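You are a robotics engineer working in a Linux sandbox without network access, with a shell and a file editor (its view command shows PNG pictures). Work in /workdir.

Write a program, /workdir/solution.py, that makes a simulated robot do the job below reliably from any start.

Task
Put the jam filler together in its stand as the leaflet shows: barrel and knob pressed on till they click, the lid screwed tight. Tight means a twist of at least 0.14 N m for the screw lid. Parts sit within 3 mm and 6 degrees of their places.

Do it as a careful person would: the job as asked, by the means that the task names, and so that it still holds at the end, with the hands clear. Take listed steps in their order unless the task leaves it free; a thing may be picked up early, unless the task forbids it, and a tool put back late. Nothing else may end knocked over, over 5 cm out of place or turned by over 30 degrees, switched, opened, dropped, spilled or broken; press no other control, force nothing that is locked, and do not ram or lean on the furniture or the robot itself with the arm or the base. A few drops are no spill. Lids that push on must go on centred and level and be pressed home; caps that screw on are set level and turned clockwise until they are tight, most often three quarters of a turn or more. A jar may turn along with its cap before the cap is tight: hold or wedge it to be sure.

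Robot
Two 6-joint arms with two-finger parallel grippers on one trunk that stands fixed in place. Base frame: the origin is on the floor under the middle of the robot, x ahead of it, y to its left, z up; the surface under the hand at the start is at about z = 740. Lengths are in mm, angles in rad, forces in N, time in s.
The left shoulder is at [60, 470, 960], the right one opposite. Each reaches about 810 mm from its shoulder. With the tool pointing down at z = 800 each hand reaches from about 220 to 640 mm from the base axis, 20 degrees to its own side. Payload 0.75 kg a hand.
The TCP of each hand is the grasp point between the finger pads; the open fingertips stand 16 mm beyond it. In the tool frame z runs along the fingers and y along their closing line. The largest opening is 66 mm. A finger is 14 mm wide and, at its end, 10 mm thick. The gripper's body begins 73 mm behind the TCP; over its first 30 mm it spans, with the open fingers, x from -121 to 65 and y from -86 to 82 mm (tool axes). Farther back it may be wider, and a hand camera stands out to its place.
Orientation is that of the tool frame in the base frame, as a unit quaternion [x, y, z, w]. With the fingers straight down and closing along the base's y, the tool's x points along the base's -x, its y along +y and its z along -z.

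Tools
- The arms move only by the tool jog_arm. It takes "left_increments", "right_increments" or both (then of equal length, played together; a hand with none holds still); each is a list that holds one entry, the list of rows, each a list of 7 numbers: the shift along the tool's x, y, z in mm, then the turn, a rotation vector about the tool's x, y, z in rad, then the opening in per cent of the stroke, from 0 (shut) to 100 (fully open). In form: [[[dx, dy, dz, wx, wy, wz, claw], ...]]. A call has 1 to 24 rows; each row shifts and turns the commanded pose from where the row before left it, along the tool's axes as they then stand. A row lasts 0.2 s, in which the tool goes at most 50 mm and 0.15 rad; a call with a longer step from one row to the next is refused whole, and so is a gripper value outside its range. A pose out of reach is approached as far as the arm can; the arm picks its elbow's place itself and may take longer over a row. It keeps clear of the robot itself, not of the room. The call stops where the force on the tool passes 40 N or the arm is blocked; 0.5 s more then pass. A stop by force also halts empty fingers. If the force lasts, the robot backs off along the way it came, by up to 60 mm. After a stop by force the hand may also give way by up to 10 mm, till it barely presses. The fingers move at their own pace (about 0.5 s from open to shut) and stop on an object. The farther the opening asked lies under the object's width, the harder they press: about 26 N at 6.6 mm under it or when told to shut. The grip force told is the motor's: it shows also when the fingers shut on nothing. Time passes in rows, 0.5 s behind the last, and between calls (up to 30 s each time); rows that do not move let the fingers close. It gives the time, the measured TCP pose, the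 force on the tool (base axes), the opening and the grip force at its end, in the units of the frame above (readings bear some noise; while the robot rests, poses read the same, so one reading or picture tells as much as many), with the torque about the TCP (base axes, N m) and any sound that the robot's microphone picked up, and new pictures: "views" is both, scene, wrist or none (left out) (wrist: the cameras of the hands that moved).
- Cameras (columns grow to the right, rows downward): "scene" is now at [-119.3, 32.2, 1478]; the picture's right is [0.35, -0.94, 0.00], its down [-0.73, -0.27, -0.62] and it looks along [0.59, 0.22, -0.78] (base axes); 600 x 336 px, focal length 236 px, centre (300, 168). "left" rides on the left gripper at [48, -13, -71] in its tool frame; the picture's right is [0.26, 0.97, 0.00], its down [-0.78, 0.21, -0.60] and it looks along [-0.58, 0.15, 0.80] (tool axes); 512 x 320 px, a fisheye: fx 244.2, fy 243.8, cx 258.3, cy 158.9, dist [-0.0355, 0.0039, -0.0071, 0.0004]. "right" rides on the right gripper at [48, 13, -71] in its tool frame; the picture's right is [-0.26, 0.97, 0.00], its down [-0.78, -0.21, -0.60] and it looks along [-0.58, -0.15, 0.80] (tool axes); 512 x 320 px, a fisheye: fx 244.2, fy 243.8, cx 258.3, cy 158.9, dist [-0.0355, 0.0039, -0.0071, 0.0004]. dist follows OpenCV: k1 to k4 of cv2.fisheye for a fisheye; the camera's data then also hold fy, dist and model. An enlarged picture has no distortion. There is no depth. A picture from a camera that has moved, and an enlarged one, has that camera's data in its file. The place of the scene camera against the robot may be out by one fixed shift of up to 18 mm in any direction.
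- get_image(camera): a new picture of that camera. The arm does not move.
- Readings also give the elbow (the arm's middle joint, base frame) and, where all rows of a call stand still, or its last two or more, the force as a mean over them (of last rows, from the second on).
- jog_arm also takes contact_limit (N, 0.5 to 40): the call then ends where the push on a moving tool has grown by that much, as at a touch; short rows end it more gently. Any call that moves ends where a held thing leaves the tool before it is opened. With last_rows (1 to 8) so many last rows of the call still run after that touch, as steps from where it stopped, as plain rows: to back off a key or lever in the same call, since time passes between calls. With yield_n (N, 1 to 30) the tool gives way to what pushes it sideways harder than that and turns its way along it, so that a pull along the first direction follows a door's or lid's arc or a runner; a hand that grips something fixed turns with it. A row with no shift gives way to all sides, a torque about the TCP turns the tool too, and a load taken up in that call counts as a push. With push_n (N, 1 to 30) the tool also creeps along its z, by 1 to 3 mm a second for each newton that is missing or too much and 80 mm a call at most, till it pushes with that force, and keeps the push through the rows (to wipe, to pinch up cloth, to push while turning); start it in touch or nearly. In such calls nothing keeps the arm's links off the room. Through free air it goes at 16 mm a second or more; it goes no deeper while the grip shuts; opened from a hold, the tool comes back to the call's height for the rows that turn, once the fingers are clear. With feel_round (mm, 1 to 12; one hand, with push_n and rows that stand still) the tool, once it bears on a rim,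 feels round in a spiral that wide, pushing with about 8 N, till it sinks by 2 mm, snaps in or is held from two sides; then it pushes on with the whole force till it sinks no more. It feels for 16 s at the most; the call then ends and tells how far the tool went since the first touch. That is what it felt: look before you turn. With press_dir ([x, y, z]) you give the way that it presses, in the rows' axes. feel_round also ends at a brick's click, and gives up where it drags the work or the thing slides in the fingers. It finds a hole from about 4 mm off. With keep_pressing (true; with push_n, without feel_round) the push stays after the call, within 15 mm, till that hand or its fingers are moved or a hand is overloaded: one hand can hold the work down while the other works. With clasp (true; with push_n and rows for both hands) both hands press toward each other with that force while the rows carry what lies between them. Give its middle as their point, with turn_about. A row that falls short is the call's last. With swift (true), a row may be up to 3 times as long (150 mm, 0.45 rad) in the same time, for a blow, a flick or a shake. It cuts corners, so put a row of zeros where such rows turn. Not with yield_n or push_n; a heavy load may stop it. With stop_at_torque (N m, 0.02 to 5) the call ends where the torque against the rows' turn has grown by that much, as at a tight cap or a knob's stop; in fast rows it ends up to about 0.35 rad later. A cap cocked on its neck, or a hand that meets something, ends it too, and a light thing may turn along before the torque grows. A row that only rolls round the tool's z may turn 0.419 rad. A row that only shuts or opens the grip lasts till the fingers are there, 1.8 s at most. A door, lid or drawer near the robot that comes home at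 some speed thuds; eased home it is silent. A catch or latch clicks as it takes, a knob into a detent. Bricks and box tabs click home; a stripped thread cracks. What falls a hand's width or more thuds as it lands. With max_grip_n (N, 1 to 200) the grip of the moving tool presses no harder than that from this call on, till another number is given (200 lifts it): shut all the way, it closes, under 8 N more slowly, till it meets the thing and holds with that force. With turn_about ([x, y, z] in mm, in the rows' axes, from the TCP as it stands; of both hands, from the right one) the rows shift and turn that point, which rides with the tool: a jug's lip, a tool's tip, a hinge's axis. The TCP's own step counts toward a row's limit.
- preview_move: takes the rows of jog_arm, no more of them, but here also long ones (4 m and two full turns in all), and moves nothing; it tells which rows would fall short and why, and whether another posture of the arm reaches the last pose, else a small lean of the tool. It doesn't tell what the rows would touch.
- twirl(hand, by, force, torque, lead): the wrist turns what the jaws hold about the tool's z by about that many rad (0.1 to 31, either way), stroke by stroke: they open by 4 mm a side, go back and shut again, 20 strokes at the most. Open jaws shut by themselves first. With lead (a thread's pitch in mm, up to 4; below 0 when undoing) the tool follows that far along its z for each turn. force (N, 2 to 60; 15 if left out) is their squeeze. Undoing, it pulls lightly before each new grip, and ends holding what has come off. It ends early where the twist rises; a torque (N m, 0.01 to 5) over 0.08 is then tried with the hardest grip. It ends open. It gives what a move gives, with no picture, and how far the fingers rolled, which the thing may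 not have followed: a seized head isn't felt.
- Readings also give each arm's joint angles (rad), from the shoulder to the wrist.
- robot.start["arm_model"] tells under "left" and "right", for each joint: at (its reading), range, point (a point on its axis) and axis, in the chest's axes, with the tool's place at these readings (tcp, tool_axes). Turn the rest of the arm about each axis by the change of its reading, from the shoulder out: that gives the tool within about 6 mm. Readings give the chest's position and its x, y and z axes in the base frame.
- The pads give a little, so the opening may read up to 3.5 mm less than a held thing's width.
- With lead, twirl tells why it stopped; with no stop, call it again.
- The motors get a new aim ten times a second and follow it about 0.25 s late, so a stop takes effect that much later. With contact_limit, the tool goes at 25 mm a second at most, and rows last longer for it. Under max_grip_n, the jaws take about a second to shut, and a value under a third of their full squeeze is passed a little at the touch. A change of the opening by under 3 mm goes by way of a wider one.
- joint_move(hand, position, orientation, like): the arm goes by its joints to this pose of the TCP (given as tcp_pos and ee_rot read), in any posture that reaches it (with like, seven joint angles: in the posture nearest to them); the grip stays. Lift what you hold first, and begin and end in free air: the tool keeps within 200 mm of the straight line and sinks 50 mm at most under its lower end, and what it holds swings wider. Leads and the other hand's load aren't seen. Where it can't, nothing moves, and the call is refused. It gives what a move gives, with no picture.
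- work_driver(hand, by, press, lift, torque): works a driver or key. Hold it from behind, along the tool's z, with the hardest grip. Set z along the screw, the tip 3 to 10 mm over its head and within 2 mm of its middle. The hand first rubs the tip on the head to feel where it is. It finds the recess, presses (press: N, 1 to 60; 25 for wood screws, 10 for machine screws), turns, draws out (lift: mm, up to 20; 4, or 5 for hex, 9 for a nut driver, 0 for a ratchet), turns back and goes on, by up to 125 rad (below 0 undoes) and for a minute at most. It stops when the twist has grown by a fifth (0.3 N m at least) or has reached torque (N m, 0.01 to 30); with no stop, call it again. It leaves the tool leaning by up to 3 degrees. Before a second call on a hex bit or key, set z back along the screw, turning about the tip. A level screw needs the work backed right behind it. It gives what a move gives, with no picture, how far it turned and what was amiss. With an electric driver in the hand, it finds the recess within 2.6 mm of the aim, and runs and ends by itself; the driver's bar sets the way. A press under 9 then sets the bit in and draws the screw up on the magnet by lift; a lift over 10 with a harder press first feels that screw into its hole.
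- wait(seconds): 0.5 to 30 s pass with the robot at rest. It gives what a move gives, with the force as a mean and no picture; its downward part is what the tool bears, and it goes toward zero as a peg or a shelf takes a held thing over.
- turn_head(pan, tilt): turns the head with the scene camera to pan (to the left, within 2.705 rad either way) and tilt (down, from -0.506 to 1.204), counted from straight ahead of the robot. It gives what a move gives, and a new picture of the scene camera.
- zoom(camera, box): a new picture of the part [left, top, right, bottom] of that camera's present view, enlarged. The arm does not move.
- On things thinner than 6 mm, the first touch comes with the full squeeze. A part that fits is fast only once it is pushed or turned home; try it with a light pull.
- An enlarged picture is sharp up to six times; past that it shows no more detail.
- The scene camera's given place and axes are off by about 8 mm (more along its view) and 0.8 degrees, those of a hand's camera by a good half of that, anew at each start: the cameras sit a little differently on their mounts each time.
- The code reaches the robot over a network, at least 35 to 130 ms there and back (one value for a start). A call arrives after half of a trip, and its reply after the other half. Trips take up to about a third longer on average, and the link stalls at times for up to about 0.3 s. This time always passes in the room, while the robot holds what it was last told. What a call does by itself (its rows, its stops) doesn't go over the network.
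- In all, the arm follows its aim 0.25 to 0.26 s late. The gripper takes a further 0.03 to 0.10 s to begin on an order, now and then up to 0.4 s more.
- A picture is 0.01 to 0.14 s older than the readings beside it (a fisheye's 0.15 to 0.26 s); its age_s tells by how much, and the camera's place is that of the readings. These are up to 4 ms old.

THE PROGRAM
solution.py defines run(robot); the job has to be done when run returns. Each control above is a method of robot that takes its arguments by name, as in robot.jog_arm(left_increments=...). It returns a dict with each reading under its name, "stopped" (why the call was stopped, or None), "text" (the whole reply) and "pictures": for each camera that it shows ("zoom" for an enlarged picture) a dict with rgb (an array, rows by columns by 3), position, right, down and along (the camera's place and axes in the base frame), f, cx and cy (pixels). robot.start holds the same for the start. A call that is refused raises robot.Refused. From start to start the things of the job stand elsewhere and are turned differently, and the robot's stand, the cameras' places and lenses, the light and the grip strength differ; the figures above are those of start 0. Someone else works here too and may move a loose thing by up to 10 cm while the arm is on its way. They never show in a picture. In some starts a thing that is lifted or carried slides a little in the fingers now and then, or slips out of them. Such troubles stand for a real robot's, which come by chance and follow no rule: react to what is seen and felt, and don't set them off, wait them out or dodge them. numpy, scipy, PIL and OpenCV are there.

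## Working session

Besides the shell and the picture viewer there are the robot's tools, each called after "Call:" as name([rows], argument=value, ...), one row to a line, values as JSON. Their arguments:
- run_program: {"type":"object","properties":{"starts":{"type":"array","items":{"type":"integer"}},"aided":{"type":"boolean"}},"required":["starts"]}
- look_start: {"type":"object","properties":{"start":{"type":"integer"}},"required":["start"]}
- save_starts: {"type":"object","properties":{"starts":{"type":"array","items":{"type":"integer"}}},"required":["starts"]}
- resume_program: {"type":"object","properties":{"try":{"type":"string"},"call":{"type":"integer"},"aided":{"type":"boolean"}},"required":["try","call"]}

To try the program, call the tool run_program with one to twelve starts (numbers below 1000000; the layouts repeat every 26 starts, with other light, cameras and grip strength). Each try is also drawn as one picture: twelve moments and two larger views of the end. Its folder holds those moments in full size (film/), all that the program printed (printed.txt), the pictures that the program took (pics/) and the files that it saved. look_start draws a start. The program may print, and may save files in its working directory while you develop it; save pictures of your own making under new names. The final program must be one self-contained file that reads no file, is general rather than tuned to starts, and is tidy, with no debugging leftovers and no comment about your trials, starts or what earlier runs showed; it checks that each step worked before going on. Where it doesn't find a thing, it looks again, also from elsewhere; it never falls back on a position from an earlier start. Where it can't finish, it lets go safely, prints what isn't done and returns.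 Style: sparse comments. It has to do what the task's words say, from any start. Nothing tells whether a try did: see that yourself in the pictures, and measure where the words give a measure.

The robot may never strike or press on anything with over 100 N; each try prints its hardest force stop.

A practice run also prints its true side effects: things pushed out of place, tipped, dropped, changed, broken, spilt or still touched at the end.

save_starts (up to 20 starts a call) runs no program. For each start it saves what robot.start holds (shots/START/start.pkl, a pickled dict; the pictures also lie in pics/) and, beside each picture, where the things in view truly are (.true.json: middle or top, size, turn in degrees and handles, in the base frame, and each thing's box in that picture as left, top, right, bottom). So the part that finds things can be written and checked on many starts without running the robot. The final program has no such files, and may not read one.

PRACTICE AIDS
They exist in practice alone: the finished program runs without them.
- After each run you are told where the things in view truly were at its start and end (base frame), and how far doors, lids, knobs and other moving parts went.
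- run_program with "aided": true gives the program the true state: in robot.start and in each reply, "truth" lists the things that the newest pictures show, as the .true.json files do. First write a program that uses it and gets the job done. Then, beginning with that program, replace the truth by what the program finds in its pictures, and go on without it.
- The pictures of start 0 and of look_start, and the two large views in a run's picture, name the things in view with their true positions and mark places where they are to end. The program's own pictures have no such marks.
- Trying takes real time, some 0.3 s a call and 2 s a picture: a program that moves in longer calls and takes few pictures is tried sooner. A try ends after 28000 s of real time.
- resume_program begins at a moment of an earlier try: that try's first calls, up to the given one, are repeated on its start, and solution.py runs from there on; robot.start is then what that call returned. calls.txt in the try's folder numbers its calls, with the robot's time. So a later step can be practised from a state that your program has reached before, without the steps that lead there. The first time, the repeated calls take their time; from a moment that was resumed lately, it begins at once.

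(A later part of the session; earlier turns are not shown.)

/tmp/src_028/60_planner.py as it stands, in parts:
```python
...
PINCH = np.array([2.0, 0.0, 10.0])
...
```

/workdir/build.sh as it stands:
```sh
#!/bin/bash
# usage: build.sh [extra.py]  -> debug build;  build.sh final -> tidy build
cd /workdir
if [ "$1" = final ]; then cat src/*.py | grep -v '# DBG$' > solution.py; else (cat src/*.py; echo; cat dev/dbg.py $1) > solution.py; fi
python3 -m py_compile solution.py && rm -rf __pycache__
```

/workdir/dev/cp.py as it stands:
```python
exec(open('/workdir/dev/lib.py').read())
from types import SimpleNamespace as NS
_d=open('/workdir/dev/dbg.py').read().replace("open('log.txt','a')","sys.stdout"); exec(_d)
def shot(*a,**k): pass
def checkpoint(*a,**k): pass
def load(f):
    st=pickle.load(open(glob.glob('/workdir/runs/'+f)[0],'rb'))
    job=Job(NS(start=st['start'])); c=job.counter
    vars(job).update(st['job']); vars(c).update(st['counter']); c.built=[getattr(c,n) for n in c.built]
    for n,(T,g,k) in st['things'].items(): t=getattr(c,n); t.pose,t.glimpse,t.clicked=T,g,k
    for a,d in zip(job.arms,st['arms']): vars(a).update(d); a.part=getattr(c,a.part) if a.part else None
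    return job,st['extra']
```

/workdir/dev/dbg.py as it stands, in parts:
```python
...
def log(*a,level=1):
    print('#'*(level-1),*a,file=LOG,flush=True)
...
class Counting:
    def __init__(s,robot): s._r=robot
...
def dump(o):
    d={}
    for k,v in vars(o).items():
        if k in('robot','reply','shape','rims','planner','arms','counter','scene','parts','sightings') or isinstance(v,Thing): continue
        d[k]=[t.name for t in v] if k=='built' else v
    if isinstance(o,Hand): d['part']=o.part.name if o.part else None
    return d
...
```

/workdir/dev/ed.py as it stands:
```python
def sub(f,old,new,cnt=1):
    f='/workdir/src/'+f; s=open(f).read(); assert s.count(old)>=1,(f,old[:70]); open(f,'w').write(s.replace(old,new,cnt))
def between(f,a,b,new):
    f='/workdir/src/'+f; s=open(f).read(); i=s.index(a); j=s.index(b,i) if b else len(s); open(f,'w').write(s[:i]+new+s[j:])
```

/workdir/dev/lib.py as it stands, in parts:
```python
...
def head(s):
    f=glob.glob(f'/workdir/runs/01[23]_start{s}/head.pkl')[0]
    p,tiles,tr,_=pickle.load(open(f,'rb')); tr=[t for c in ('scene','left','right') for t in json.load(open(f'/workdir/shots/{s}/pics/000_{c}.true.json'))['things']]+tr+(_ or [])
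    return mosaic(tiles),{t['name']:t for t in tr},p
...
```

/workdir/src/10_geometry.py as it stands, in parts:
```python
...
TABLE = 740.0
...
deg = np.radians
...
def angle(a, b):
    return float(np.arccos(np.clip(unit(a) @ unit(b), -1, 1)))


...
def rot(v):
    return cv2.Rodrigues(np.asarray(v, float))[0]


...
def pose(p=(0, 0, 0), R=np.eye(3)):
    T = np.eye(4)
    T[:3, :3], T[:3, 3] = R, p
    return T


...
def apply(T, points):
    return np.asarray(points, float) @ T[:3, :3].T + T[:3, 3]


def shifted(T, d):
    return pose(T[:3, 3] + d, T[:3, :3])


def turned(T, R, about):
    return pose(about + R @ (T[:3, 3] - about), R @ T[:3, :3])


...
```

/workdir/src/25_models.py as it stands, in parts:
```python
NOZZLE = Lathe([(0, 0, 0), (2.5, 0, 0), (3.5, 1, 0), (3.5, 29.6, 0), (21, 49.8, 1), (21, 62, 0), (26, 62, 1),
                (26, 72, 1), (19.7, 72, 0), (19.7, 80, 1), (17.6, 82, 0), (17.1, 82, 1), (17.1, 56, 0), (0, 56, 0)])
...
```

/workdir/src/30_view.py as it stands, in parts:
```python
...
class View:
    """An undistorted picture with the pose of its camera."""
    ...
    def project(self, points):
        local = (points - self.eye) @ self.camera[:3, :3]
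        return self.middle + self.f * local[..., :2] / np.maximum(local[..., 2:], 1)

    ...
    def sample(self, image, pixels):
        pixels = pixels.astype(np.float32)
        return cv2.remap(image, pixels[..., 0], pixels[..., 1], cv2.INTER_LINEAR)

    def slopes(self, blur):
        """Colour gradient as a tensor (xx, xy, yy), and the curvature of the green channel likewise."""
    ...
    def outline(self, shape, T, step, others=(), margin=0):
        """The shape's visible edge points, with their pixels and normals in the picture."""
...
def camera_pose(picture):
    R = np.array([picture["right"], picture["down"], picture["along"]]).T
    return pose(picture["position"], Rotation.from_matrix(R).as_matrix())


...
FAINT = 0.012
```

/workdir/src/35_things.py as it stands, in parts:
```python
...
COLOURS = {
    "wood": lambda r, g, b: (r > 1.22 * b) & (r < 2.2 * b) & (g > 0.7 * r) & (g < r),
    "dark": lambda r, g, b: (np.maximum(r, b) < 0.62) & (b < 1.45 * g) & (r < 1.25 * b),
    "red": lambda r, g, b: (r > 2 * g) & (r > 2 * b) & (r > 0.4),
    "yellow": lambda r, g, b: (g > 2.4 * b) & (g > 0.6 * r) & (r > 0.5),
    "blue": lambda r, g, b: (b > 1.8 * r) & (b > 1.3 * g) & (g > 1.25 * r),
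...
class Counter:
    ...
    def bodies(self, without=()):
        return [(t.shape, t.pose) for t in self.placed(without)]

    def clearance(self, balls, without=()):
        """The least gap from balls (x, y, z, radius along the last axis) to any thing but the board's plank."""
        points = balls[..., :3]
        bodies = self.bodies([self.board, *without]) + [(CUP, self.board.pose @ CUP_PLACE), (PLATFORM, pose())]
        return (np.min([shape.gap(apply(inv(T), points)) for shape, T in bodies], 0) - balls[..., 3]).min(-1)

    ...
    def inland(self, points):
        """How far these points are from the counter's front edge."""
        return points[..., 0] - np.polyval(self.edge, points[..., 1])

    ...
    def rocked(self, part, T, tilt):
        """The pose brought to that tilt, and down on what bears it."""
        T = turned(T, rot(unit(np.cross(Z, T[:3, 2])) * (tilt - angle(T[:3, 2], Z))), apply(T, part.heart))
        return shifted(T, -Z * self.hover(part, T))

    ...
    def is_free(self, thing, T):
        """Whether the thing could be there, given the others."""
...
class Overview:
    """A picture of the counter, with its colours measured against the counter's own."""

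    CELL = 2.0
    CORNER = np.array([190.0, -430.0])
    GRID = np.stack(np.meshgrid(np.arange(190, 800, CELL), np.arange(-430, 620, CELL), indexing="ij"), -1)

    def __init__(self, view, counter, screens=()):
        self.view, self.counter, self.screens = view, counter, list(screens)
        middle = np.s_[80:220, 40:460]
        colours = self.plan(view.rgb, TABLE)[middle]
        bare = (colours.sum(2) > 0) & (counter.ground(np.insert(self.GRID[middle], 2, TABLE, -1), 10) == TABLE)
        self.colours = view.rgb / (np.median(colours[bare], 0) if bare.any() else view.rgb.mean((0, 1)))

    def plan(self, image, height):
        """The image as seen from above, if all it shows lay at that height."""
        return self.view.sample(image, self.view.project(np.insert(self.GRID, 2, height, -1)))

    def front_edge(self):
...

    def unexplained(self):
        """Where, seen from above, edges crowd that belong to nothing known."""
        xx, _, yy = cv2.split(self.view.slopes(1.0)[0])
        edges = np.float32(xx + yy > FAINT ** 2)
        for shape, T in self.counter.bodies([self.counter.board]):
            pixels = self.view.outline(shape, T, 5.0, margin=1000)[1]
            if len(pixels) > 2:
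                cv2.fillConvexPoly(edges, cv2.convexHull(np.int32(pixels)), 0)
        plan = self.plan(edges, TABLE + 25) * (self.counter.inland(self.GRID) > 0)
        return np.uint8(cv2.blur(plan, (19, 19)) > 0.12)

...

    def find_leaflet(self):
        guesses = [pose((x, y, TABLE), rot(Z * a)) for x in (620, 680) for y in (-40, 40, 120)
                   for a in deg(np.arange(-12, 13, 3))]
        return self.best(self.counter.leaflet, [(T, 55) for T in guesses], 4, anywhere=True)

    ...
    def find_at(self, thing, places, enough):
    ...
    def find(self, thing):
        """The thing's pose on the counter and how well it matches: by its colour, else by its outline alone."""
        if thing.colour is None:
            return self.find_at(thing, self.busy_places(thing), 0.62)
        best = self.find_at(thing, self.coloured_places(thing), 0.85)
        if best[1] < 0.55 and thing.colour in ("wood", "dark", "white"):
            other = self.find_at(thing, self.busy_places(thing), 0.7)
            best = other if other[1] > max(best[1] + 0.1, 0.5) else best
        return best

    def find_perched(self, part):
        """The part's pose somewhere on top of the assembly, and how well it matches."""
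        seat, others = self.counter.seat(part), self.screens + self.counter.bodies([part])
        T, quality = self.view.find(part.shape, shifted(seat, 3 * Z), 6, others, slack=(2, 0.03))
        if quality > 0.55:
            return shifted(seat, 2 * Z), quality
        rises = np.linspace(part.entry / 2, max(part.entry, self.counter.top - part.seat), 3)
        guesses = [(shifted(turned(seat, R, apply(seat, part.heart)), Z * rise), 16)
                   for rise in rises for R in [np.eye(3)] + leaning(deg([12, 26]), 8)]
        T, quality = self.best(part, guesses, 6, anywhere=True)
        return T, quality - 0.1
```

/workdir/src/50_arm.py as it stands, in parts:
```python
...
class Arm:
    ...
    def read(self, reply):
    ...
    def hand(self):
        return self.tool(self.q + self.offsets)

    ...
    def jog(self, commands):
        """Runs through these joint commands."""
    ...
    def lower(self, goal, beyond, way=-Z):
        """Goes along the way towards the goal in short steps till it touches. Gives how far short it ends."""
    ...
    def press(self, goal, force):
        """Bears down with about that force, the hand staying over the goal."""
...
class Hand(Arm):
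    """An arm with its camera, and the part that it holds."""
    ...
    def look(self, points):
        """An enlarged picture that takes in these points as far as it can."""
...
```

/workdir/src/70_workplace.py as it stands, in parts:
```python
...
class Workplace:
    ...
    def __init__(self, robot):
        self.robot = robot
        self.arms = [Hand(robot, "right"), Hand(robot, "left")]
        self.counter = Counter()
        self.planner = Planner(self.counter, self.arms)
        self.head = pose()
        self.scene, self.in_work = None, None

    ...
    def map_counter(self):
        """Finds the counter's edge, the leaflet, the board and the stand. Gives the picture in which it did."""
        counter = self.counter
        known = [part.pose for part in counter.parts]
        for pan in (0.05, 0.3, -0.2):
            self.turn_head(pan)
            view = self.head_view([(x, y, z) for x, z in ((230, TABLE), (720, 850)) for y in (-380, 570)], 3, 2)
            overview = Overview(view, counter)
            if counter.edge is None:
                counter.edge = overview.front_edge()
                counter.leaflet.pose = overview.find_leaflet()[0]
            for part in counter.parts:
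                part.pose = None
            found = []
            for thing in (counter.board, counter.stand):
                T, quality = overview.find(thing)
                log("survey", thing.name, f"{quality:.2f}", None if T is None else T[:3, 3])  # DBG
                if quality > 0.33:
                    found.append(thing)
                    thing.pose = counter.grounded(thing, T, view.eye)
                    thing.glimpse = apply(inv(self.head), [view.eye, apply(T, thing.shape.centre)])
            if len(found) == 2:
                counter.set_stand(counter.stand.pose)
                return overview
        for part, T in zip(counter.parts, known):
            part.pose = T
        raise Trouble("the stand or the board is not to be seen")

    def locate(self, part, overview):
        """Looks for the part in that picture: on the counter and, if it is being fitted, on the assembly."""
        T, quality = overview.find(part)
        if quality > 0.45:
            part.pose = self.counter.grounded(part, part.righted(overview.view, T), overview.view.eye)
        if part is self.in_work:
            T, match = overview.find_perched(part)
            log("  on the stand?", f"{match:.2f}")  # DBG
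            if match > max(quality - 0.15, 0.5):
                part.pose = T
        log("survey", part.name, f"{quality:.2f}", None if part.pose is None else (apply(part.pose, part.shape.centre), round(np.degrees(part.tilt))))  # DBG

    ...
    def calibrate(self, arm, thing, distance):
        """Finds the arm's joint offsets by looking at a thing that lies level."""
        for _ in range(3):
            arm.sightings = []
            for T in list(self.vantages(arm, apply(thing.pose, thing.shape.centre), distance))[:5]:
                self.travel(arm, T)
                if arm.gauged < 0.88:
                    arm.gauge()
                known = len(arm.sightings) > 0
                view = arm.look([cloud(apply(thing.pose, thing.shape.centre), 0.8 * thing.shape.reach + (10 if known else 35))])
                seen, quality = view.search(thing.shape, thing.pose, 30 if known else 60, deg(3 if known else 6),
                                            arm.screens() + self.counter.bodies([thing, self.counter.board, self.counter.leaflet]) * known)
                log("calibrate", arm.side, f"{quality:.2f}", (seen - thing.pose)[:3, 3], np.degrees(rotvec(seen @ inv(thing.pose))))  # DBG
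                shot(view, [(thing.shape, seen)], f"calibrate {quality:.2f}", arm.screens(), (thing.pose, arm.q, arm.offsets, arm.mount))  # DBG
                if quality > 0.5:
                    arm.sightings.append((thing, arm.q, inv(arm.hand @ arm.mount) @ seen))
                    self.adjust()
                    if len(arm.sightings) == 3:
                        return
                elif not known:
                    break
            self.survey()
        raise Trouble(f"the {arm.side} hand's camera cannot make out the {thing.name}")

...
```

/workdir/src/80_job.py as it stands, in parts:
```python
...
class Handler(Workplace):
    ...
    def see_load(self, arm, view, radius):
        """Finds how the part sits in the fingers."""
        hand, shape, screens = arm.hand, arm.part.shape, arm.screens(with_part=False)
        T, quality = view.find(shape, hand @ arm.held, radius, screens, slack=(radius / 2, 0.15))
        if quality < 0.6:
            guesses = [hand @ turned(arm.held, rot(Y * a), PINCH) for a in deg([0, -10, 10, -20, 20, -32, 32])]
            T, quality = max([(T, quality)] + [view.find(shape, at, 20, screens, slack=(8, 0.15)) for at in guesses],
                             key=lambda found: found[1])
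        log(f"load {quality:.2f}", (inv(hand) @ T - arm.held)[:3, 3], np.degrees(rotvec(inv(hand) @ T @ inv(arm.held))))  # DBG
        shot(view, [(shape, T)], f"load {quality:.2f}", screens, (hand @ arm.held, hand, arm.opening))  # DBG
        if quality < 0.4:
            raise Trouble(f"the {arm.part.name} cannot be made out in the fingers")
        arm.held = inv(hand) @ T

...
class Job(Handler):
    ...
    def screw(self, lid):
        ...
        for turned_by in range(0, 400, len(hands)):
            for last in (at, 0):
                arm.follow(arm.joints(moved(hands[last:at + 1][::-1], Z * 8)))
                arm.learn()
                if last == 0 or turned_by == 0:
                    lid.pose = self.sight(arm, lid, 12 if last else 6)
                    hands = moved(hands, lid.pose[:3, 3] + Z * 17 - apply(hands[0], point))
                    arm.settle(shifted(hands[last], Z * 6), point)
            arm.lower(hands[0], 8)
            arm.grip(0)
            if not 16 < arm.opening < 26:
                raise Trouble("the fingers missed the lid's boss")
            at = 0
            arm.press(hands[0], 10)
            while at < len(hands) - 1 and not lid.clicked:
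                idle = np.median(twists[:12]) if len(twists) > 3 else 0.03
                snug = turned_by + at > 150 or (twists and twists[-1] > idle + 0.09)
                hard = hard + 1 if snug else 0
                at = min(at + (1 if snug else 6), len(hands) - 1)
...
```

View /tmp/a.png

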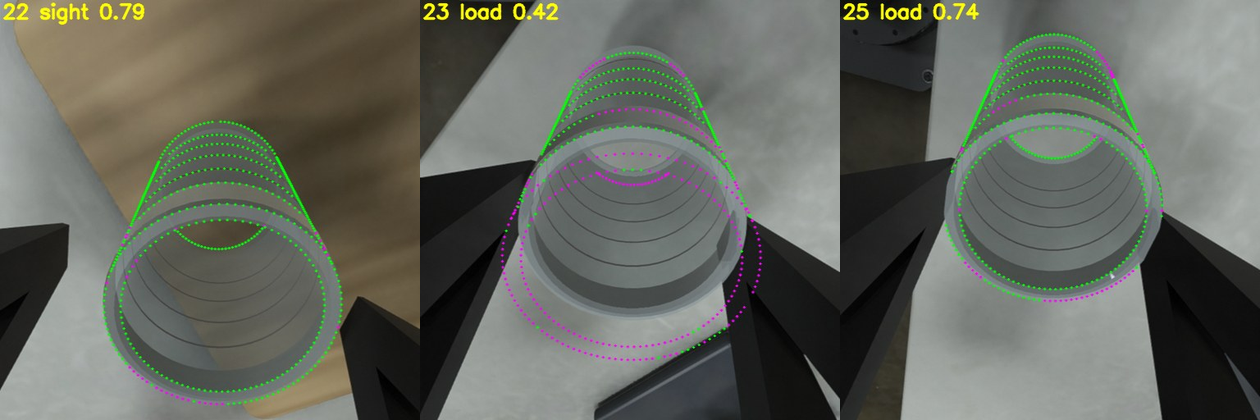

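```bash
cd /workdir && mkdir -p bak && cp -r src bak/src_034 && for d in runs/00* runs/01[014-9]* runs/02[0-7]*; do rm -f $d/s[0-9]*.jpg $d/s0[0-9][2-9].pkl $d/s0[1-9][0-9].pkl $d/s1[0-9][0-9].pkl $d/cp*.pkl 2>/dev/null; done; du -sh runs; cat > /tmp/e.py <<'E'
exec(open('/workdir/dev/ed.py').read())
sub('80_job.py','''            guesses = [hand @ turned(arm.held, rot(Y * a), PINCH) for a in deg([0, -10, 10, -20, 20, -32, 32])]
''','''            guesses = ([hand @ turned(arm.held, rot(Y * a), PINCH) for a in deg([0, -10, 10, -20, 20, -32, 32])]
                       + [shifted(hand @ arm.held, -Z * slide) for slide in (7, 14, 21)])
''')
sub('80_job.py','''            arm.lower(hands[0], 8)
''','''            arm.lower(hands[0], 8)
            arm.press(hands[0], 4)
''')
between('35_things.py','    def __init__(self, view, counter, screens=()):','        middle = np.s_','''    def __init__(self, view, counter, screens=(), before=None):
        self.view, self.counter, self.screens, self.before = view, counter, list(screens), before
''')
sub('35_things.py','np.arange(190, 800, CELL)','np.arange(190, 840, CELL)')
sub('35_things.py','''    def plan(self, image, height):
        """The image as seen from above, if all it shows lay at that height."""
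        return self.view.sample(image, self.view.project(np.insert(self.GRID, 2, height, -1)))
''','''    def plan(self, image, height, view=None):
        """The image as seen from above, if all it shows lay at that height."""
        return self.view.sample(image, (view or self.view).project(np.insert(self.GRID, 2, height, -1)))
''')
between('35_things.py','    def unexplained(self):','    def find_leaflet(self):','''    def unexplained(self, without):
        """The share of the picture in which no known thing but these shows."""
        mask = np.ones(self.view.size[::-1], np.float32)
        for shape, T in self.counter.bodies(without):
            pixels = self.view.outline(shape, T, 5.0, margin=1000)[1]
            if len(pixels) > 2:
                cv2.fillConvexPoly(mask, cv2.convexHull(np.int32(pixels)), 0)
        return mask

    def blobs(self, mask, height, least):
        """The middles of the patches in a mask seen from above, the largest first."""
        _, _, stats, centres = cv2.connectedComponentsWithStats(np.uint8(mask))
        return [np.append(self.CORNER + centres[i, ::-1] * self.CELL, height)
                for i in np.argsort(-stats[:, 4]) if i and stats[i, 4] > least]

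    def busy_places(self, thing):
        """A grid of places, each with a search radius, near which edges crowd that belong to nothing known."""
        xx, _, yy = cv2.split(self.view.slopes(1.0)[0])
        edges = self.plan((xx + yy > FAINT ** 2) * self.unexplained([self.counter.board]), TABLE + 25)
        crowded = cv2.blur(edges * (self.counter.inland(self.GRID) > 0), (19, 19)) > 0.12
        busy = cv2.dilate(np.uint8(crowded), np.ones((55, 55), np.uint8))[10:290:45, 35::45].ravel()
        grid = np.insert(self.GRID[10:290:45, 35::45].reshape(-1, 2), 2, TABLE + 4 + min(thing.heart[2], 25), -1)
        return [(p, 62) for p in grid[busy > 0] if self.counter.inland(p) > -45]

    def coloured_places(self, thing):
        """Places, each with a search radius, where the thing's colour shows."""
        height = TABLE + 4 + min(thing.heart[2], 25)
        mask = COLOURS[thing.colour](*cv2.split(self.plan(self.colours, height)))
        mask = np.uint8(mask & (self.counter.inland(self.GRID) > (0 if thing.colour == "dark" else -20)))
        large = not isinstance(thing, Part)
        mask = cv2.morphologyEx(mask, cv2.MORPH_OPEN, np.ones((13, 13) if large else (2, 2)))
        if thing.colour == "wood":
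            mask = cv2.morphologyEx(mask, cv2.MORPH_CLOSE, np.ones((41, 41)))
        places = [p for p in self.blobs(mask, height, 600 if large else 12) if self.counter.is_free(thing, pose(p - thing.heart))]
        return [(p, 45 if large else 18) for p in places[:4]]

    def changed_places(self, thing):
        """Places, each with a search radius, where the picture differs from the one before."""
        counter, height = self.counter, TABLE + 4 + min(thing.heart[2], 20)
        now, then = (cv2.blur(self.plan(view.log, height, view), (2, 2)) for view in (self.view, self.before))
        change = abs(now - then - np.median(now - then, (0, 1))).max(2) * (np.minimum(now, then).min(2) > 3)
        change *= self.plan(self.unexplained([counter.board, counter.leaflet, counter.stand]), height)
        mask = (cv2.blur(np.float32(change > 0.1), (7, 7)) > 0.3) & (counter.inland(self.GRID) > -25)
        return [(p, 40) for p in self.blobs(mask, height, 50)[:10]]

''')
between('35_things.py','        """The thing\'s pose on the counter and how well it matches: by its colour','    def find_perched','''        """The thing's pose on the counter and how well it matches. Colour, change and outline tell where to look."""
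        best = self.find_at(thing, self.coloured_places(thing), 0.85) if thing.colour else (None, 0.0)
        if best[1] < 0.55 and thing.colour in (None, "wood", "dark", "white"):
            other = self.find_at(thing, self.busy_places(thing), 0.7 if thing.colour else 0.62)
            best = other if other[1] > max(best[1] + 0.1, 0.5 * bool(thing.colour)) else best
        if best[1] < 0.62 and self.before and isinstance(thing, Part):
            T, quality = self.find_at(thing, self.changed_places(thing), 0.7)
            best = (T, quality + 0.06) if quality + 0.06 > best[1] else best
        return best

''')
sub('70_workplace.py','self.scene, self.in_work = None, None','self.scene, self.in_work, self.first_pictures = None, None, {}')
sub('70_workplace.py','''            overview = Overview(view, counter)
''','''            first = self.first_pictures.setdefault(pan, view.picture)
            overview = Overview(view, counter, before=View(first, self.head @ camera_pose(first)))
''')
sub('70_workplace.py','''        if quality > 0.45:
            part.pose''','''        if quality > 0.5:
            part.pose''')
sub('70_workplace.py','max(quality - 0.15, 0.5)','max(quality - 0.15, 0.54)')
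E
python3 /tmp/e.py; sed -i "s/'scene','parts','sightings')/'scene','parts','sightings','first_pictures')/" dev/dbg.py
cat > /tmp/p.py <<'E'
exec(open('/workdir/dev/cp.py').read())
ims=[]
for run,cp in (('028_start12','cp103*'),('028_start18','cp072*'),('028_start5','cp*trouble*')):
    job,_=load(f'{run}/{cp}'); c=job.counter
    fs=[f for f in sorted(glob.glob(f'runs/{run}/s*.pkl')) if pickle.load(open(f,'rb'))[3]=='survey'][:2]
    a,b=[pickle.load(open(f,'rb')) for f in fs]
    o=Overview(View(b[0],b[1]),c,before=View(a[0],job.head@camera_pose(a[0])))
    c.nozzle.pose=None; c.barrel.pose=None; t0=time.time()
    pl=o.changed_places(c.nozzle); print(run,[np.round(p[:2]) for p,_ in pl])
    T,q=o.find_at(c.nozzle,pl,0.7); print('  changed',q,apply(T,NOZZLE.centre),np.degrees(angle(T[:3,2],Z)),time.time()-t0)
    T,q=o.find(c.nozzle); print('  find',q,apply(T,NOZZLE.centre),np.degrees(angle(T[:3,2],Z)),time.time()-t0)
E
OMP_NUM_THREADS=1 python3 /tmp/p.py
```

```text
2.7G	runs
028_start12 [array([537., 323.]), array([317.,  20.])]
  changed 0.5825625297240112 [308.5  25.  772.4] 69.55971921552327 3.9457201957702637
  find 0.6425625297240112 [308.5  25.  772.4] 69.55971921552327 17.068758487701416
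028_start18 [array([636.,  93.]), array([593., 248.]), array([767.,  55.]), array([613., 177.]), array([833., -97.]), array([ 831., -141.]), array([681., -70.]), array([834., -62.]), array([833., 159.]), array([454., 288.])]
  changed 0.479638979056431 [620.7 142.  782.7] 176.71401800442032 4.131181716918945
  find 0.539638979056431 [620.7 142.  782.7] 176.71401800442032 17.118458032608032Traceback (most recent call last):
  File "/tmp/p.py", line 6, in <module>
    a,b=[pickle.load(open(f,'rb')) for f in fs]
    ^^^
ValueError: not enough values to unpack (expected 2, got 0)
```

```bash
cd /workdir && cat > /tmp/p.py <<'E'
exec(open('/workdir/dev/cp.py').read())
job,_=load('034_start108/cp097*'); c=job.counter; p=c.nozzle; job.planner.failed=[]; print(c.leaflet.pose[:2,3],c.leaflet.pose[:2,0])
for a in job.arms: a.part=None
R=rot(X*-p.lying)@np.eye(3); R=rot(Z*deg(-10))@R; T=pose(np.array([712,213,757])-R@NOZZLE.centre,R); p.pose=c.rocked(p,T,p.lying); print(p.pose[:3,2],c.clearance(np.insert(apply(p.pose,p.rims),3,0,-1),[p]),c.is_free(p,p.pose))
job.planner.plan(p)
E
OMP_NUM_THREADS=1 python3 /tmp/p.py
cat > dev/drop.py <<'E'
_go=Hand.go; _rng=np.random.default_rng(int(time.time()*1000)%100000+os.getpid()); _dropped=set()
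def go(self,q):
    p=self.part
    if p and p.name not in _dropped and abs(q-self.q).max()>0.15 and _rng.random()<0.55:
        _dropped.add(p.name); s=_rng.uniform(0.1,0.8); a=self.command+s*(q-self.command); b=self.command+min(1,s+0.25)*(q-self.command)
        self.jog([a]); log('NOTE drop',p.name,apply(self.hand@self.held,p.shape.centre))
        self.claw=100.0
        try: self.jog([b])
        finally: self.claw=0.0
        self.jog([b])
    _go(self,q)
Hand.go=go
E
./build.sh dev/drop.py
```

```text
[719.   66.2] [1. 0.]
[0.2 0.9 0.3] -1.1866629100783805 True
Traceback (most recent call last):
  File "/tmp/p.py", line 5, in <module>
    job.planner.plan(p)
    ~~~~~~~~~~~~~~~~^^^
  File "/workdir/src/60_planner.py", line 127, in plan
    raise Trouble(f"no hand can bring the {part.name} to the stand")
Trouble: no hand can bring the nozzle to the stand
```

Call:
run_program(starts=[116,117,118,119,120,121,122,123,124,125,126,127])

```text
start 116: the program ran to its end; ended at 838 s after 660 calls; force stops 0; side effects: none; picture: runs/035_start116/film.png
truly, at the start (base frame, mm): filler stand middle [510.0, -247.0, 782.0], turned -15.0 degrees; long nozzle middle [513.0, 299.0, 781.0], turned -117.0 degrees; piston middle [406.0, 60.0, 805.0], turned 62.0 degrees; stop collar middle [479.0, -34.0, 746.0], turned 40.0 degrees; barrel middle [607.0, 83.0, 763.0], turned -96.0 degrees; screw lid middle [425.0, 327.0, 751.0], turned -94.0 degrees; knob middle [367.0, 209.0, 760.0], turned -16.0 degrees; drying board middle [448.0, 138.0, 777.0], turned -91.0 degrees
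truly, at the end (base frame, mm): filler stand middle [510.0, -247.0, 782.0], turned -15.0 degrees; long nozzle middle [507.0, -259.0, 804.0], turned 24.0 degrees; piston middle [506.0, -260.0, 901.0], turned 5.0 degrees; stop collar middle [507.0, -259.0, 931.0], turned 15.0 degrees; barrel middle [507.0, -259.0, 875.0], turned -8.0 degrees; screw lid middle [507.0, -259.0, 914.0], turned -178.0 degrees; knob middle [506.0, -260.0, 959.0], turned -52.0 degrees
The jam filler is put together.

start 117: the program ran to its end; ended at 1049 s after 757 calls; force stops 0; side effects: none; picture: runs/035_start117/film.png
truly, at the start (base frame, mm): filler stand middle [373.0, -198.0, 782.0], turned -17.0 degrees; long nozzle middle [562.0, 334.0, 781.0], turned 116.0 degrees; piston middle [338.0, -3.0, 796.0], turned -66.0 degrees; stop collar middle [567.0, 157.0, 746.0], turned -56.0 degrees; barrel middle [470.0, 79.0, 780.0], turned 30.0 degrees; screw lid middle [306.0, 141.0, 751.0], turned -52.0 degrees; knob middle [558.0, 52.0, 751.0], turned 173.0 degrees; drying board middle [440.0, 250.0, 777.0], turned -90.0 degrees
truly, at the end (base frame, mm): filler stand middle [373.0, -198.0, 782.0], turned -17.0 degrees; long nozzle middle [369.0, -210.0, 804.0], turned 20.0 degrees; piston middle [369.0, -211.0, 902.0], turned 68.0 degrees; stop collar middle [369.0, -211.0, 931.0], turned -95.0 degrees; barrel middle [369.0, -210.0, 875.0], turned 0.0 degrees; screw lid middle [369.0, -210.0, 914.0], turned -73.0 degrees; knob middle [369.0, -211.0, 959.0], turned 167.0 degrees
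The jam filler is put together.

start 118: the program ran to its end; ended at 980 s after 670 calls; force stops 0; side effects: none; picture: runs/035_start118/film.png
truly, at the start (base frame, mm): filler stand middle [530.0, -211.0, 782.0], turned -3.0 degrees; long nozzle middle [424.0, 126.0, 790.0], turned 143.0 degrees; piston middle [352.0, 222.0, 796.0], turned 82.0 degrees; stop collar middle [564.0, 79.0, 755.0], turned -121.0 degrees; barrel middle [428.0, 208.0, 789.0], turned 80.0 degrees; screw lid middle [466.0, 330.0, 751.0], turned -131.0 degrees; knob middle [497.0, 35.0, 760.0], turned 84.0 degrees; drying board middle [490.0, 150.0, 777.0], turned -90.0 degrees
truly, at the end (base frame, mm): filler stand middle [530.0, -211.0, 782.0], turned -3.0 degrees; long nozzle middle [528.0, -224.0, 804.0], turned 157.0 degrees; piston middle [528.0, -224.0, 901.0], turned -160.0 degrees; stop collar middle [528.0, -224.0, 931.0], turned -147.0 degrees; barrel middle [528.0, -224.0, 875.0], turned 21.0 degrees; screw lid middle [528.0, -224.0, 914.0], turned 53.0 degrees; knob middle [528.0, -224.0, 959.0], turned 60.0 degrees
The jam filler is put together.

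start 119: the program ran to its end; ended at 879 s after 615 calls; force stops 0; side effects: none; picture: runs/035_start119/film.png
truly, at the start (base frame, mm): filler stand middle [382.0, 8.0, 782.0], turned 179.0 degrees; long nozzle middle [354.0, 206.0, 790.0], turned -72.0 degrees; piston middle [545.0, -75.0, 796.0], turned 46.0 degrees; stop collar middle [581.0, 340.0, 746.0], turned 101.0 degrees; barrel middle [461.0, 222.0, 789.0], turned 132.0 degrees; screw lid middle [306.0, 296.0, 751.0], turned -64.0 degrees; knob middle [374.0, 376.0, 760.0], turned 27.0 degrees; drying board middle [440.0, 250.0, 777.0], turned -90.0 degrees; filler leaflet middle [763.0, 70.0, 873.0], turned -102.0 degrees
truly, at the end (base frame, mm): filler stand middle [369.0, 1.0, 782.0], turned -178.0 degrees; long nozzle middle [368.0, 13.0, 804.0], turned -47.0 degrees; piston middle [367.0, 13.0, 901.0], turned 43.0 degrees; stop collar middle [354.0, -12.0, 768.0], turned 114.0 degrees; barrel middle [368.0, 13.0, 875.0], turned 91.0 degrees; screw lid middle [368.0, 13.0, 914.0], turned 0.0 degrees; knob middle [374.0, 376.0, 760.0], turned 27.0 degrees
Stopped, as the collar is not where it was. Not fitted: collar, knob.

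start 120: the program ran to its end; ended at 1044 s after 800 calls; force stops 0; side effects: none; picture: runs/035_start120/film.png
truly, at the start (base frame, mm): filler stand middle [513.0, -146.0, 782.0], turned 47.0 degrees; long nozzle middle [502.0, 215.0, 790.0], turned -74.0 degrees; piston middle [353.0, 273.0, 796.0], turned 29.0 degrees; stop collar middle [419.0, 87.0, 755.0], turned -22.0 degrees; barrel middle [580.0, 198.0, 789.0], turned 48.0 degrees; screw lid middle [357.0, 166.0, 751.0], turned 169.0 degrees; knob middle [527.0, 21.0, 751.0], turned -178.0 degrees; drying board middle [490.0, 200.0, 777.0], turned -90.0 degrees
truly, at the end (base frame, mm): filler stand middle [513.0, -146.0, 782.0], turned 47.0 degrees; long nozzle middle [522.0, -156.0, 804.0], turned -38.0 degrees; piston middle [521.0, -156.0, 901.0], turned -42.0 degrees; stop collar middle [522.0, -156.0, 931.0], turned -50.0 degrees; barrel middle [522.0, -156.0, 875.0], turned -145.0 degrees; screw lid middle [522.0, -156.0, 914.0], turned 43.0 degrees; knob middle [521.0, -156.0, 959.0], turned -18.0 degrees
The jam filler is put together.

start 121: the program ran to its end; ended at 974 s after 730 calls; force stops 0; side effects: none; picture: runs/035_start121/film.png
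truly, at the start (base frame, mm): filler stand middle [490.0, -160.0, 782.0], turned 143.0 degrees; long nozzle middle [352.0, 302.0, 781.0], turned -70.0 degrees; piston middle [358.0, 167.0, 796.0], turned -178.0 degrees; stop collar middle [459.0, 155.0, 755.0], turned 39.0 degrees; barrel middle [631.0, 250.0, 780.0], turned 22.0 degrees; screw lid middle [503.0, 328.0, 760.0], turned -3.0 degrees; knob middle [423.0, 319.0, 760.0], turned 1.0 degrees; drying board middle [490.0, 200.0, 777.0], turned -90.0 degrees
truly, at the end (base frame, mm): filler stand middle [490.0, -160.0, 782.0], turned 143.0 degrees; long nozzle middle [498.0, -150.0, 804.0], turned -103.0 degrees; piston middle [498.0, -150.0, 902.0], turned 128.0 degrees; stop collar middle [498.0, -150.0, 931.0], turned 9.0 degrees; barrel middle [498.0, -150.0, 875.0], turned -74.0 degrees; screw lid middle [498.0, -150.0, 914.0], turned -127.0 degrees; knob middle [498.0, -150.0, 959.0], turned -57.0 degrees
The jam filler is put together.

start 122: the program ran to its end; ended at 1016 s after 767 calls; force stops 0; side effects: none; picture: runs/035_start122/film.png
truly, at the start (base frame, mm): filler stand middle [494.0, -193.0, 782.0], turned 78.0 degrees; long nozzle middle [566.0, 238.0, 781.0], turned -62.0 degrees; piston middle [530.0, 146.0, 805.0], turned -64.0 degrees; stop collar middle [428.0, 54.0, 746.0], turned -88.0 degrees; barrel middle [370.0, 387.0, 780.0], turned -176.0 degrees; screw lid middle [615.0, 341.0, 751.0], turned -108.0 degrees; knob middle [320.0, 140.0, 755.0], turned -101.0 degrees; drying board middle [440.0, 200.0, 777.0], turned -90.0 degrees
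truly, at the end (base frame, mm): filler stand middle [494.0, -193.0, 782.0], turned 78.0 degrees; long nozzle middle [506.0, -196.0, 804.0], turned -149.0 degrees; piston middle [506.0, -196.0, 901.0], turned 119.0 degrees; stop collar middle [506.0, -197.0, 931.0], turned -114.0 degrees; barrel middle [506.0, -196.0, 875.0], turned -178.0 degrees; screw lid middle [506.0, -196.0, 914.0], turned 147.0 degrees; knob middle [506.0, -196.0, 959.0], turned -47.0 degrees
The jam filler is put together.

start 123: the program ran to its end; ended at 656 s after 245 calls; force stops 0; side effects: none; picture: runs/035_start123/film.png
truly, at the start (base frame, mm): filler stand middle [412.0, -145.0, 782.0], turned 26.0 degrees; long nozzle middle [569.0, 229.0, 781.0], turned -77.0 degrees; piston middle [423.0, 386.0, 796.0], turned 94.0 degrees; stop collar middle [489.0, 121.0, 755.0], turned 162.0 degrees; barrel middle [307.0, 1.0, 780.0], turned -25.0 degrees; screw lid middle [344.0, 375.0, 751.0], turned -77.0 degrees; knob middle [549.0, -16.0, 751.0], turned 4.0 degrees; drying board middle [457.0, 180.0, 777.0], turned -89.0 degrees; filler leaflet middle [747.0, 92.0, 873.0], turned -91.0 degrees
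truly, at the end (base frame, mm): filler stand middle [412.0, -145.0, 782.0], turned 26.0 degrees; long nozzle middle [695.0, -97.0, 759.0], turned -58.0 degrees; piston middle [423.0, 386.0, 796.0], turned 94.0 degrees; stop collar middle [489.0, 121.0, 755.0], turned 162.0 degrees; barrel middle [307.0, 1.0, 780.0], turned -25.0 degrees; screw lid middle [344.0, 375.0, 751.0], turned -77.0 degrees; knob middle [549.0, -16.0, 751.0], turned 4.0 degrees
Stopped, as the nozzle does not sit on the stand. Not fitted: nozzle, barrel, piston, lid, collar, knob.

start 124: the program ran to its end; ended at 1097 s after 787 calls; force stops 0; side effects: none; picture: runs/035_start124/film.png
truly, at the start (base frame, mm): filler stand middle [407.0, -249.0, 782.0], turned -5.0 degrees; long nozzle middle [529.0, 151.0, 790.0], turned -14.0 degrees; piston middle [449.0, 196.0, 805.0], turned 130.0 degrees; stop collar middle [532.0, 267.0, 755.0], turned -13.0 degrees; barrel middle [301.0, 309.0, 780.0], turned 102.0 degrees; screw lid middle [316.0, 141.0, 751.0], turned -157.0 degrees; knob middle [477.0, -55.0, 751.0], turned 76.0 degrees; drying board middle [451.0, 136.0, 777.0], turned -88.0 degrees
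truly, at the end (base frame, mm): filler stand middle [407.0, -249.0, 782.0], turned -5.0 degrees; long nozzle middle [406.0, -262.0, 804.0], turned -168.0 degrees; piston middle [406.0, -262.0, 901.0], turned -56.0 degrees; stop collar middle [651.0, 266.0, 746.0], turned -16.0 degrees; barrel middle [406.0, -262.0, 875.0], turned -95.0 degrees; screw lid middle [406.0, -262.0, 914.0], turned 161.0 degrees; knob middle [477.0, -55.0, 751.0], turned 76.0 degrees
Stopped, as no hand can bring the collar to the stand. Not fitted: collar, knob.

start 125: the program ran to its end; ended at 643 s after 366 calls; force stops 0; side effects: none; picture: runs/035_start125/film.png
truly, at the start (base frame, mm): filler stand middle [508.0, -204.0, 782.0], turned 120.0 degrees; long nozzle middle [539.0, 76.0, 781.0], turned -100.0 degrees; piston middle [555.0, -51.0, 796.0], turned -15.0 degrees; stop collar middle [299.0, 113.0, 746.0], turned -44.0 degrees; barrel middle [537.0, 384.0, 780.0], turned -173.0 degrees; screw lid middle [397.0, 40.0, 760.0], turned 47.0 degrees; knob middle [601.0, 225.0, 751.0], turned -48.0 degrees; drying board middle [440.0, 150.0, 777.0], turned -90.0 degrees
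truly, at the end (base frame, mm): filler stand middle [508.0, -204.0, 782.0], turned 120.0 degrees; long nozzle middle [518.0, -198.0, 804.0], turned -97.0 degrees; piston middle [597.0, -53.0, 752.0], turned -24.0 degrees; stop collar middle [299.0, 113.0, 746.0], turned -44.0 degrees; barrel middle [518.0, -198.0, 875.0], turned -35.0 degrees; screw lid middle [397.0, 40.0, 760.0], turned 47.0 degrees; knob middle [601.0, 225.0, 751.0], turned -48.0 degrees
Stopped, as no hand can bring the piston to the stand. Not fitted: piston, lid, collar, knob.

start 126: the program ran to its end; ended at 1149 s after 816 calls; force stops 0; side effects: none; picture: runs/035_start126/film.png
truly, at the start (base frame, mm): filler stand middle [551.0, -173.0, 782.0], turned 12.0 degrees; long nozzle middle [379.0, 118.0, 781.0], turned -55.0 degrees; piston middle [462.0, 433.0, 752.0], turned 4.0 degrees; stop collar middle [563.0, 114.0, 755.0], turned -135.0 degrees; barrel middle [629.0, 373.0, 763.0], turned 133.0 degrees; screw lid middle [352.0, 312.0, 751.0], turned -90.0 degrees; knob middle [499.0, 17.0, 751.0], turned -20.0 degrees; drying board middle [490.0, 200.0, 777.0], turned -90.0 degrees
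truly, at the end (base frame, mm): filler stand middle [551.0, -173.0, 782.0], turned 12.0 degrees; long nozzle middle [554.0, -184.0, 804.0], turned 165.0 degrees; piston middle [554.0, -184.0, 901.0], turned -143.0 degrees; stop collar middle [554.0, -184.0, 931.0], turned 149.0 degrees; barrel middle [554.0, -184.0, 875.0], turned -39.0 degrees; screw lid middle [554.0, -184.0, 914.0], turned -160.0 degrees; knob middle [554.0, -184.0, 959.0], turned 32.0 degrees
The jam filler is put together.

start 127: the program ran to its end; ended at 657 s after 413 calls; force stops 0; side effects: fill piston on the floor; picture: runs/035_start127/film.png
truly, at the start (base frame, mm): filler stand middle [375.0, -180.0, 782.0], turned -81.0 degrees; long nozzle middle [554.0, -24.0, 781.0], turned 4.0 degrees; piston middle [597.0, 175.0, 796.0], turned -141.0 degrees; stop collar middle [293.0, 330.0, 746.0], turned -174.0 degrees; barrel middle [465.0, 119.0, 789.0], turned -155.0 degrees; screw lid middle [389.0, 312.0, 760.0], turned 126.0 degrees; knob middle [476.0, 197.0, 760.0], turned -3.0 degrees; drying board middle [440.0, 200.0, 777.0], turned -90.0 degrees
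truly, at the end (base frame, mm): filler stand middle [375.0, -180.0, 782.0], turned -81.0 degrees; long nozzle middle [363.0, -183.0, 804.0], turned 39.0 degrees; piston middle [224.0, -18.0, 55.0], turned 74.0 degrees; stop collar middle [293.0, 330.0, 746.0], turned -174.0 degrees; barrel middle [363.0, -183.0, 875.0], turned -173.0 degrees; screw lid middle [389.0, 312.0, 760.0], turned 126.0 degrees; knob middle [476.0, 197.0, 760.0], turned -3.0 degrees
Stopped, as the piston does not sit on the stand. Not fitted: piston, lid, collar, knob.
```

```bash
cd /workdir && cat build.sh && wc -l src/* && ls dev runs | head -120
```

```text
#!/bin/bash
# usage: build.sh [extra.py]  -> debug build;  build.sh final -> tidy build
cd /workdir
if [ "$1" = final ]; then cat src/*.py | grep -v '# DBG$' > solution.py; else (cat src/*.py; echo; cat dev/dbg.py $1) > solution.py; fi
python3 -m py_compile solution.py && rm -rf __pycache__
   98 src/10_geometry.py
  167 src/20_shapes.py
   45 src/25_models.py
  187 src/30_view.py
  326 src/35_things.py
   47 src/40_kinematics.py
  238 src/50_arm.py
  184 src/60_planner.py
  193 src/70_workplace.py
  369 src/80_job.py
 1854 total
dev:
base0.py
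calib.py
cp.py
dbg.py
drop.py
ed.py
fing.py
layouts.py
lib.py
main.py
mkworlds.py
raw.py
show.py
sol_023.py
summ.py
surveys.py
t1.py
t10.py
t2.py
t3.py
t4.py
t5.py
t6.py
t7.py
t8.py
t9.py
worlds.pkl
x.py

runs:
004_start2
005_start2
006_start2
007_start2
008_start2
008_start5
009_start0
009_start22
009_start4
009_start8
010_start15
010_start28
011_start15
012_start0
012_start1
012_start10
012_start11
012_start2
012_start3
012_start4
012_start5
012_start6
012_start7
012_start8
012_start9
013_start12
013_start13
013_start14
013_start16
013_start17
013_start18
013_start19
013_start20
013_start21
013_start22
013_start23
013_start25
014_start13
014_start2
014_start21
015_start6
016_start6
017_start10
017_start23
018_start23
019_start23
020_start23
021_start23
022_start23
023_start10
023_start19
023_start23
023_start6
024_start0
024_start12
024_start13
024_start15
024_start18
024_start2
024_start22
024_start25
024_start4
024_start5
024_start7
024_start8
025_start5
026_start5
027_start5
028_start0
028_start12
028_start13
028_start15
028_start17
028_start18
028_start21
028_start22
028_start25
028_start5
028_start7
028_start8
029_start0
029_start12
029_start15
029_start18
030_start12
031_start12
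032_start12
033_start12
034_start104
```

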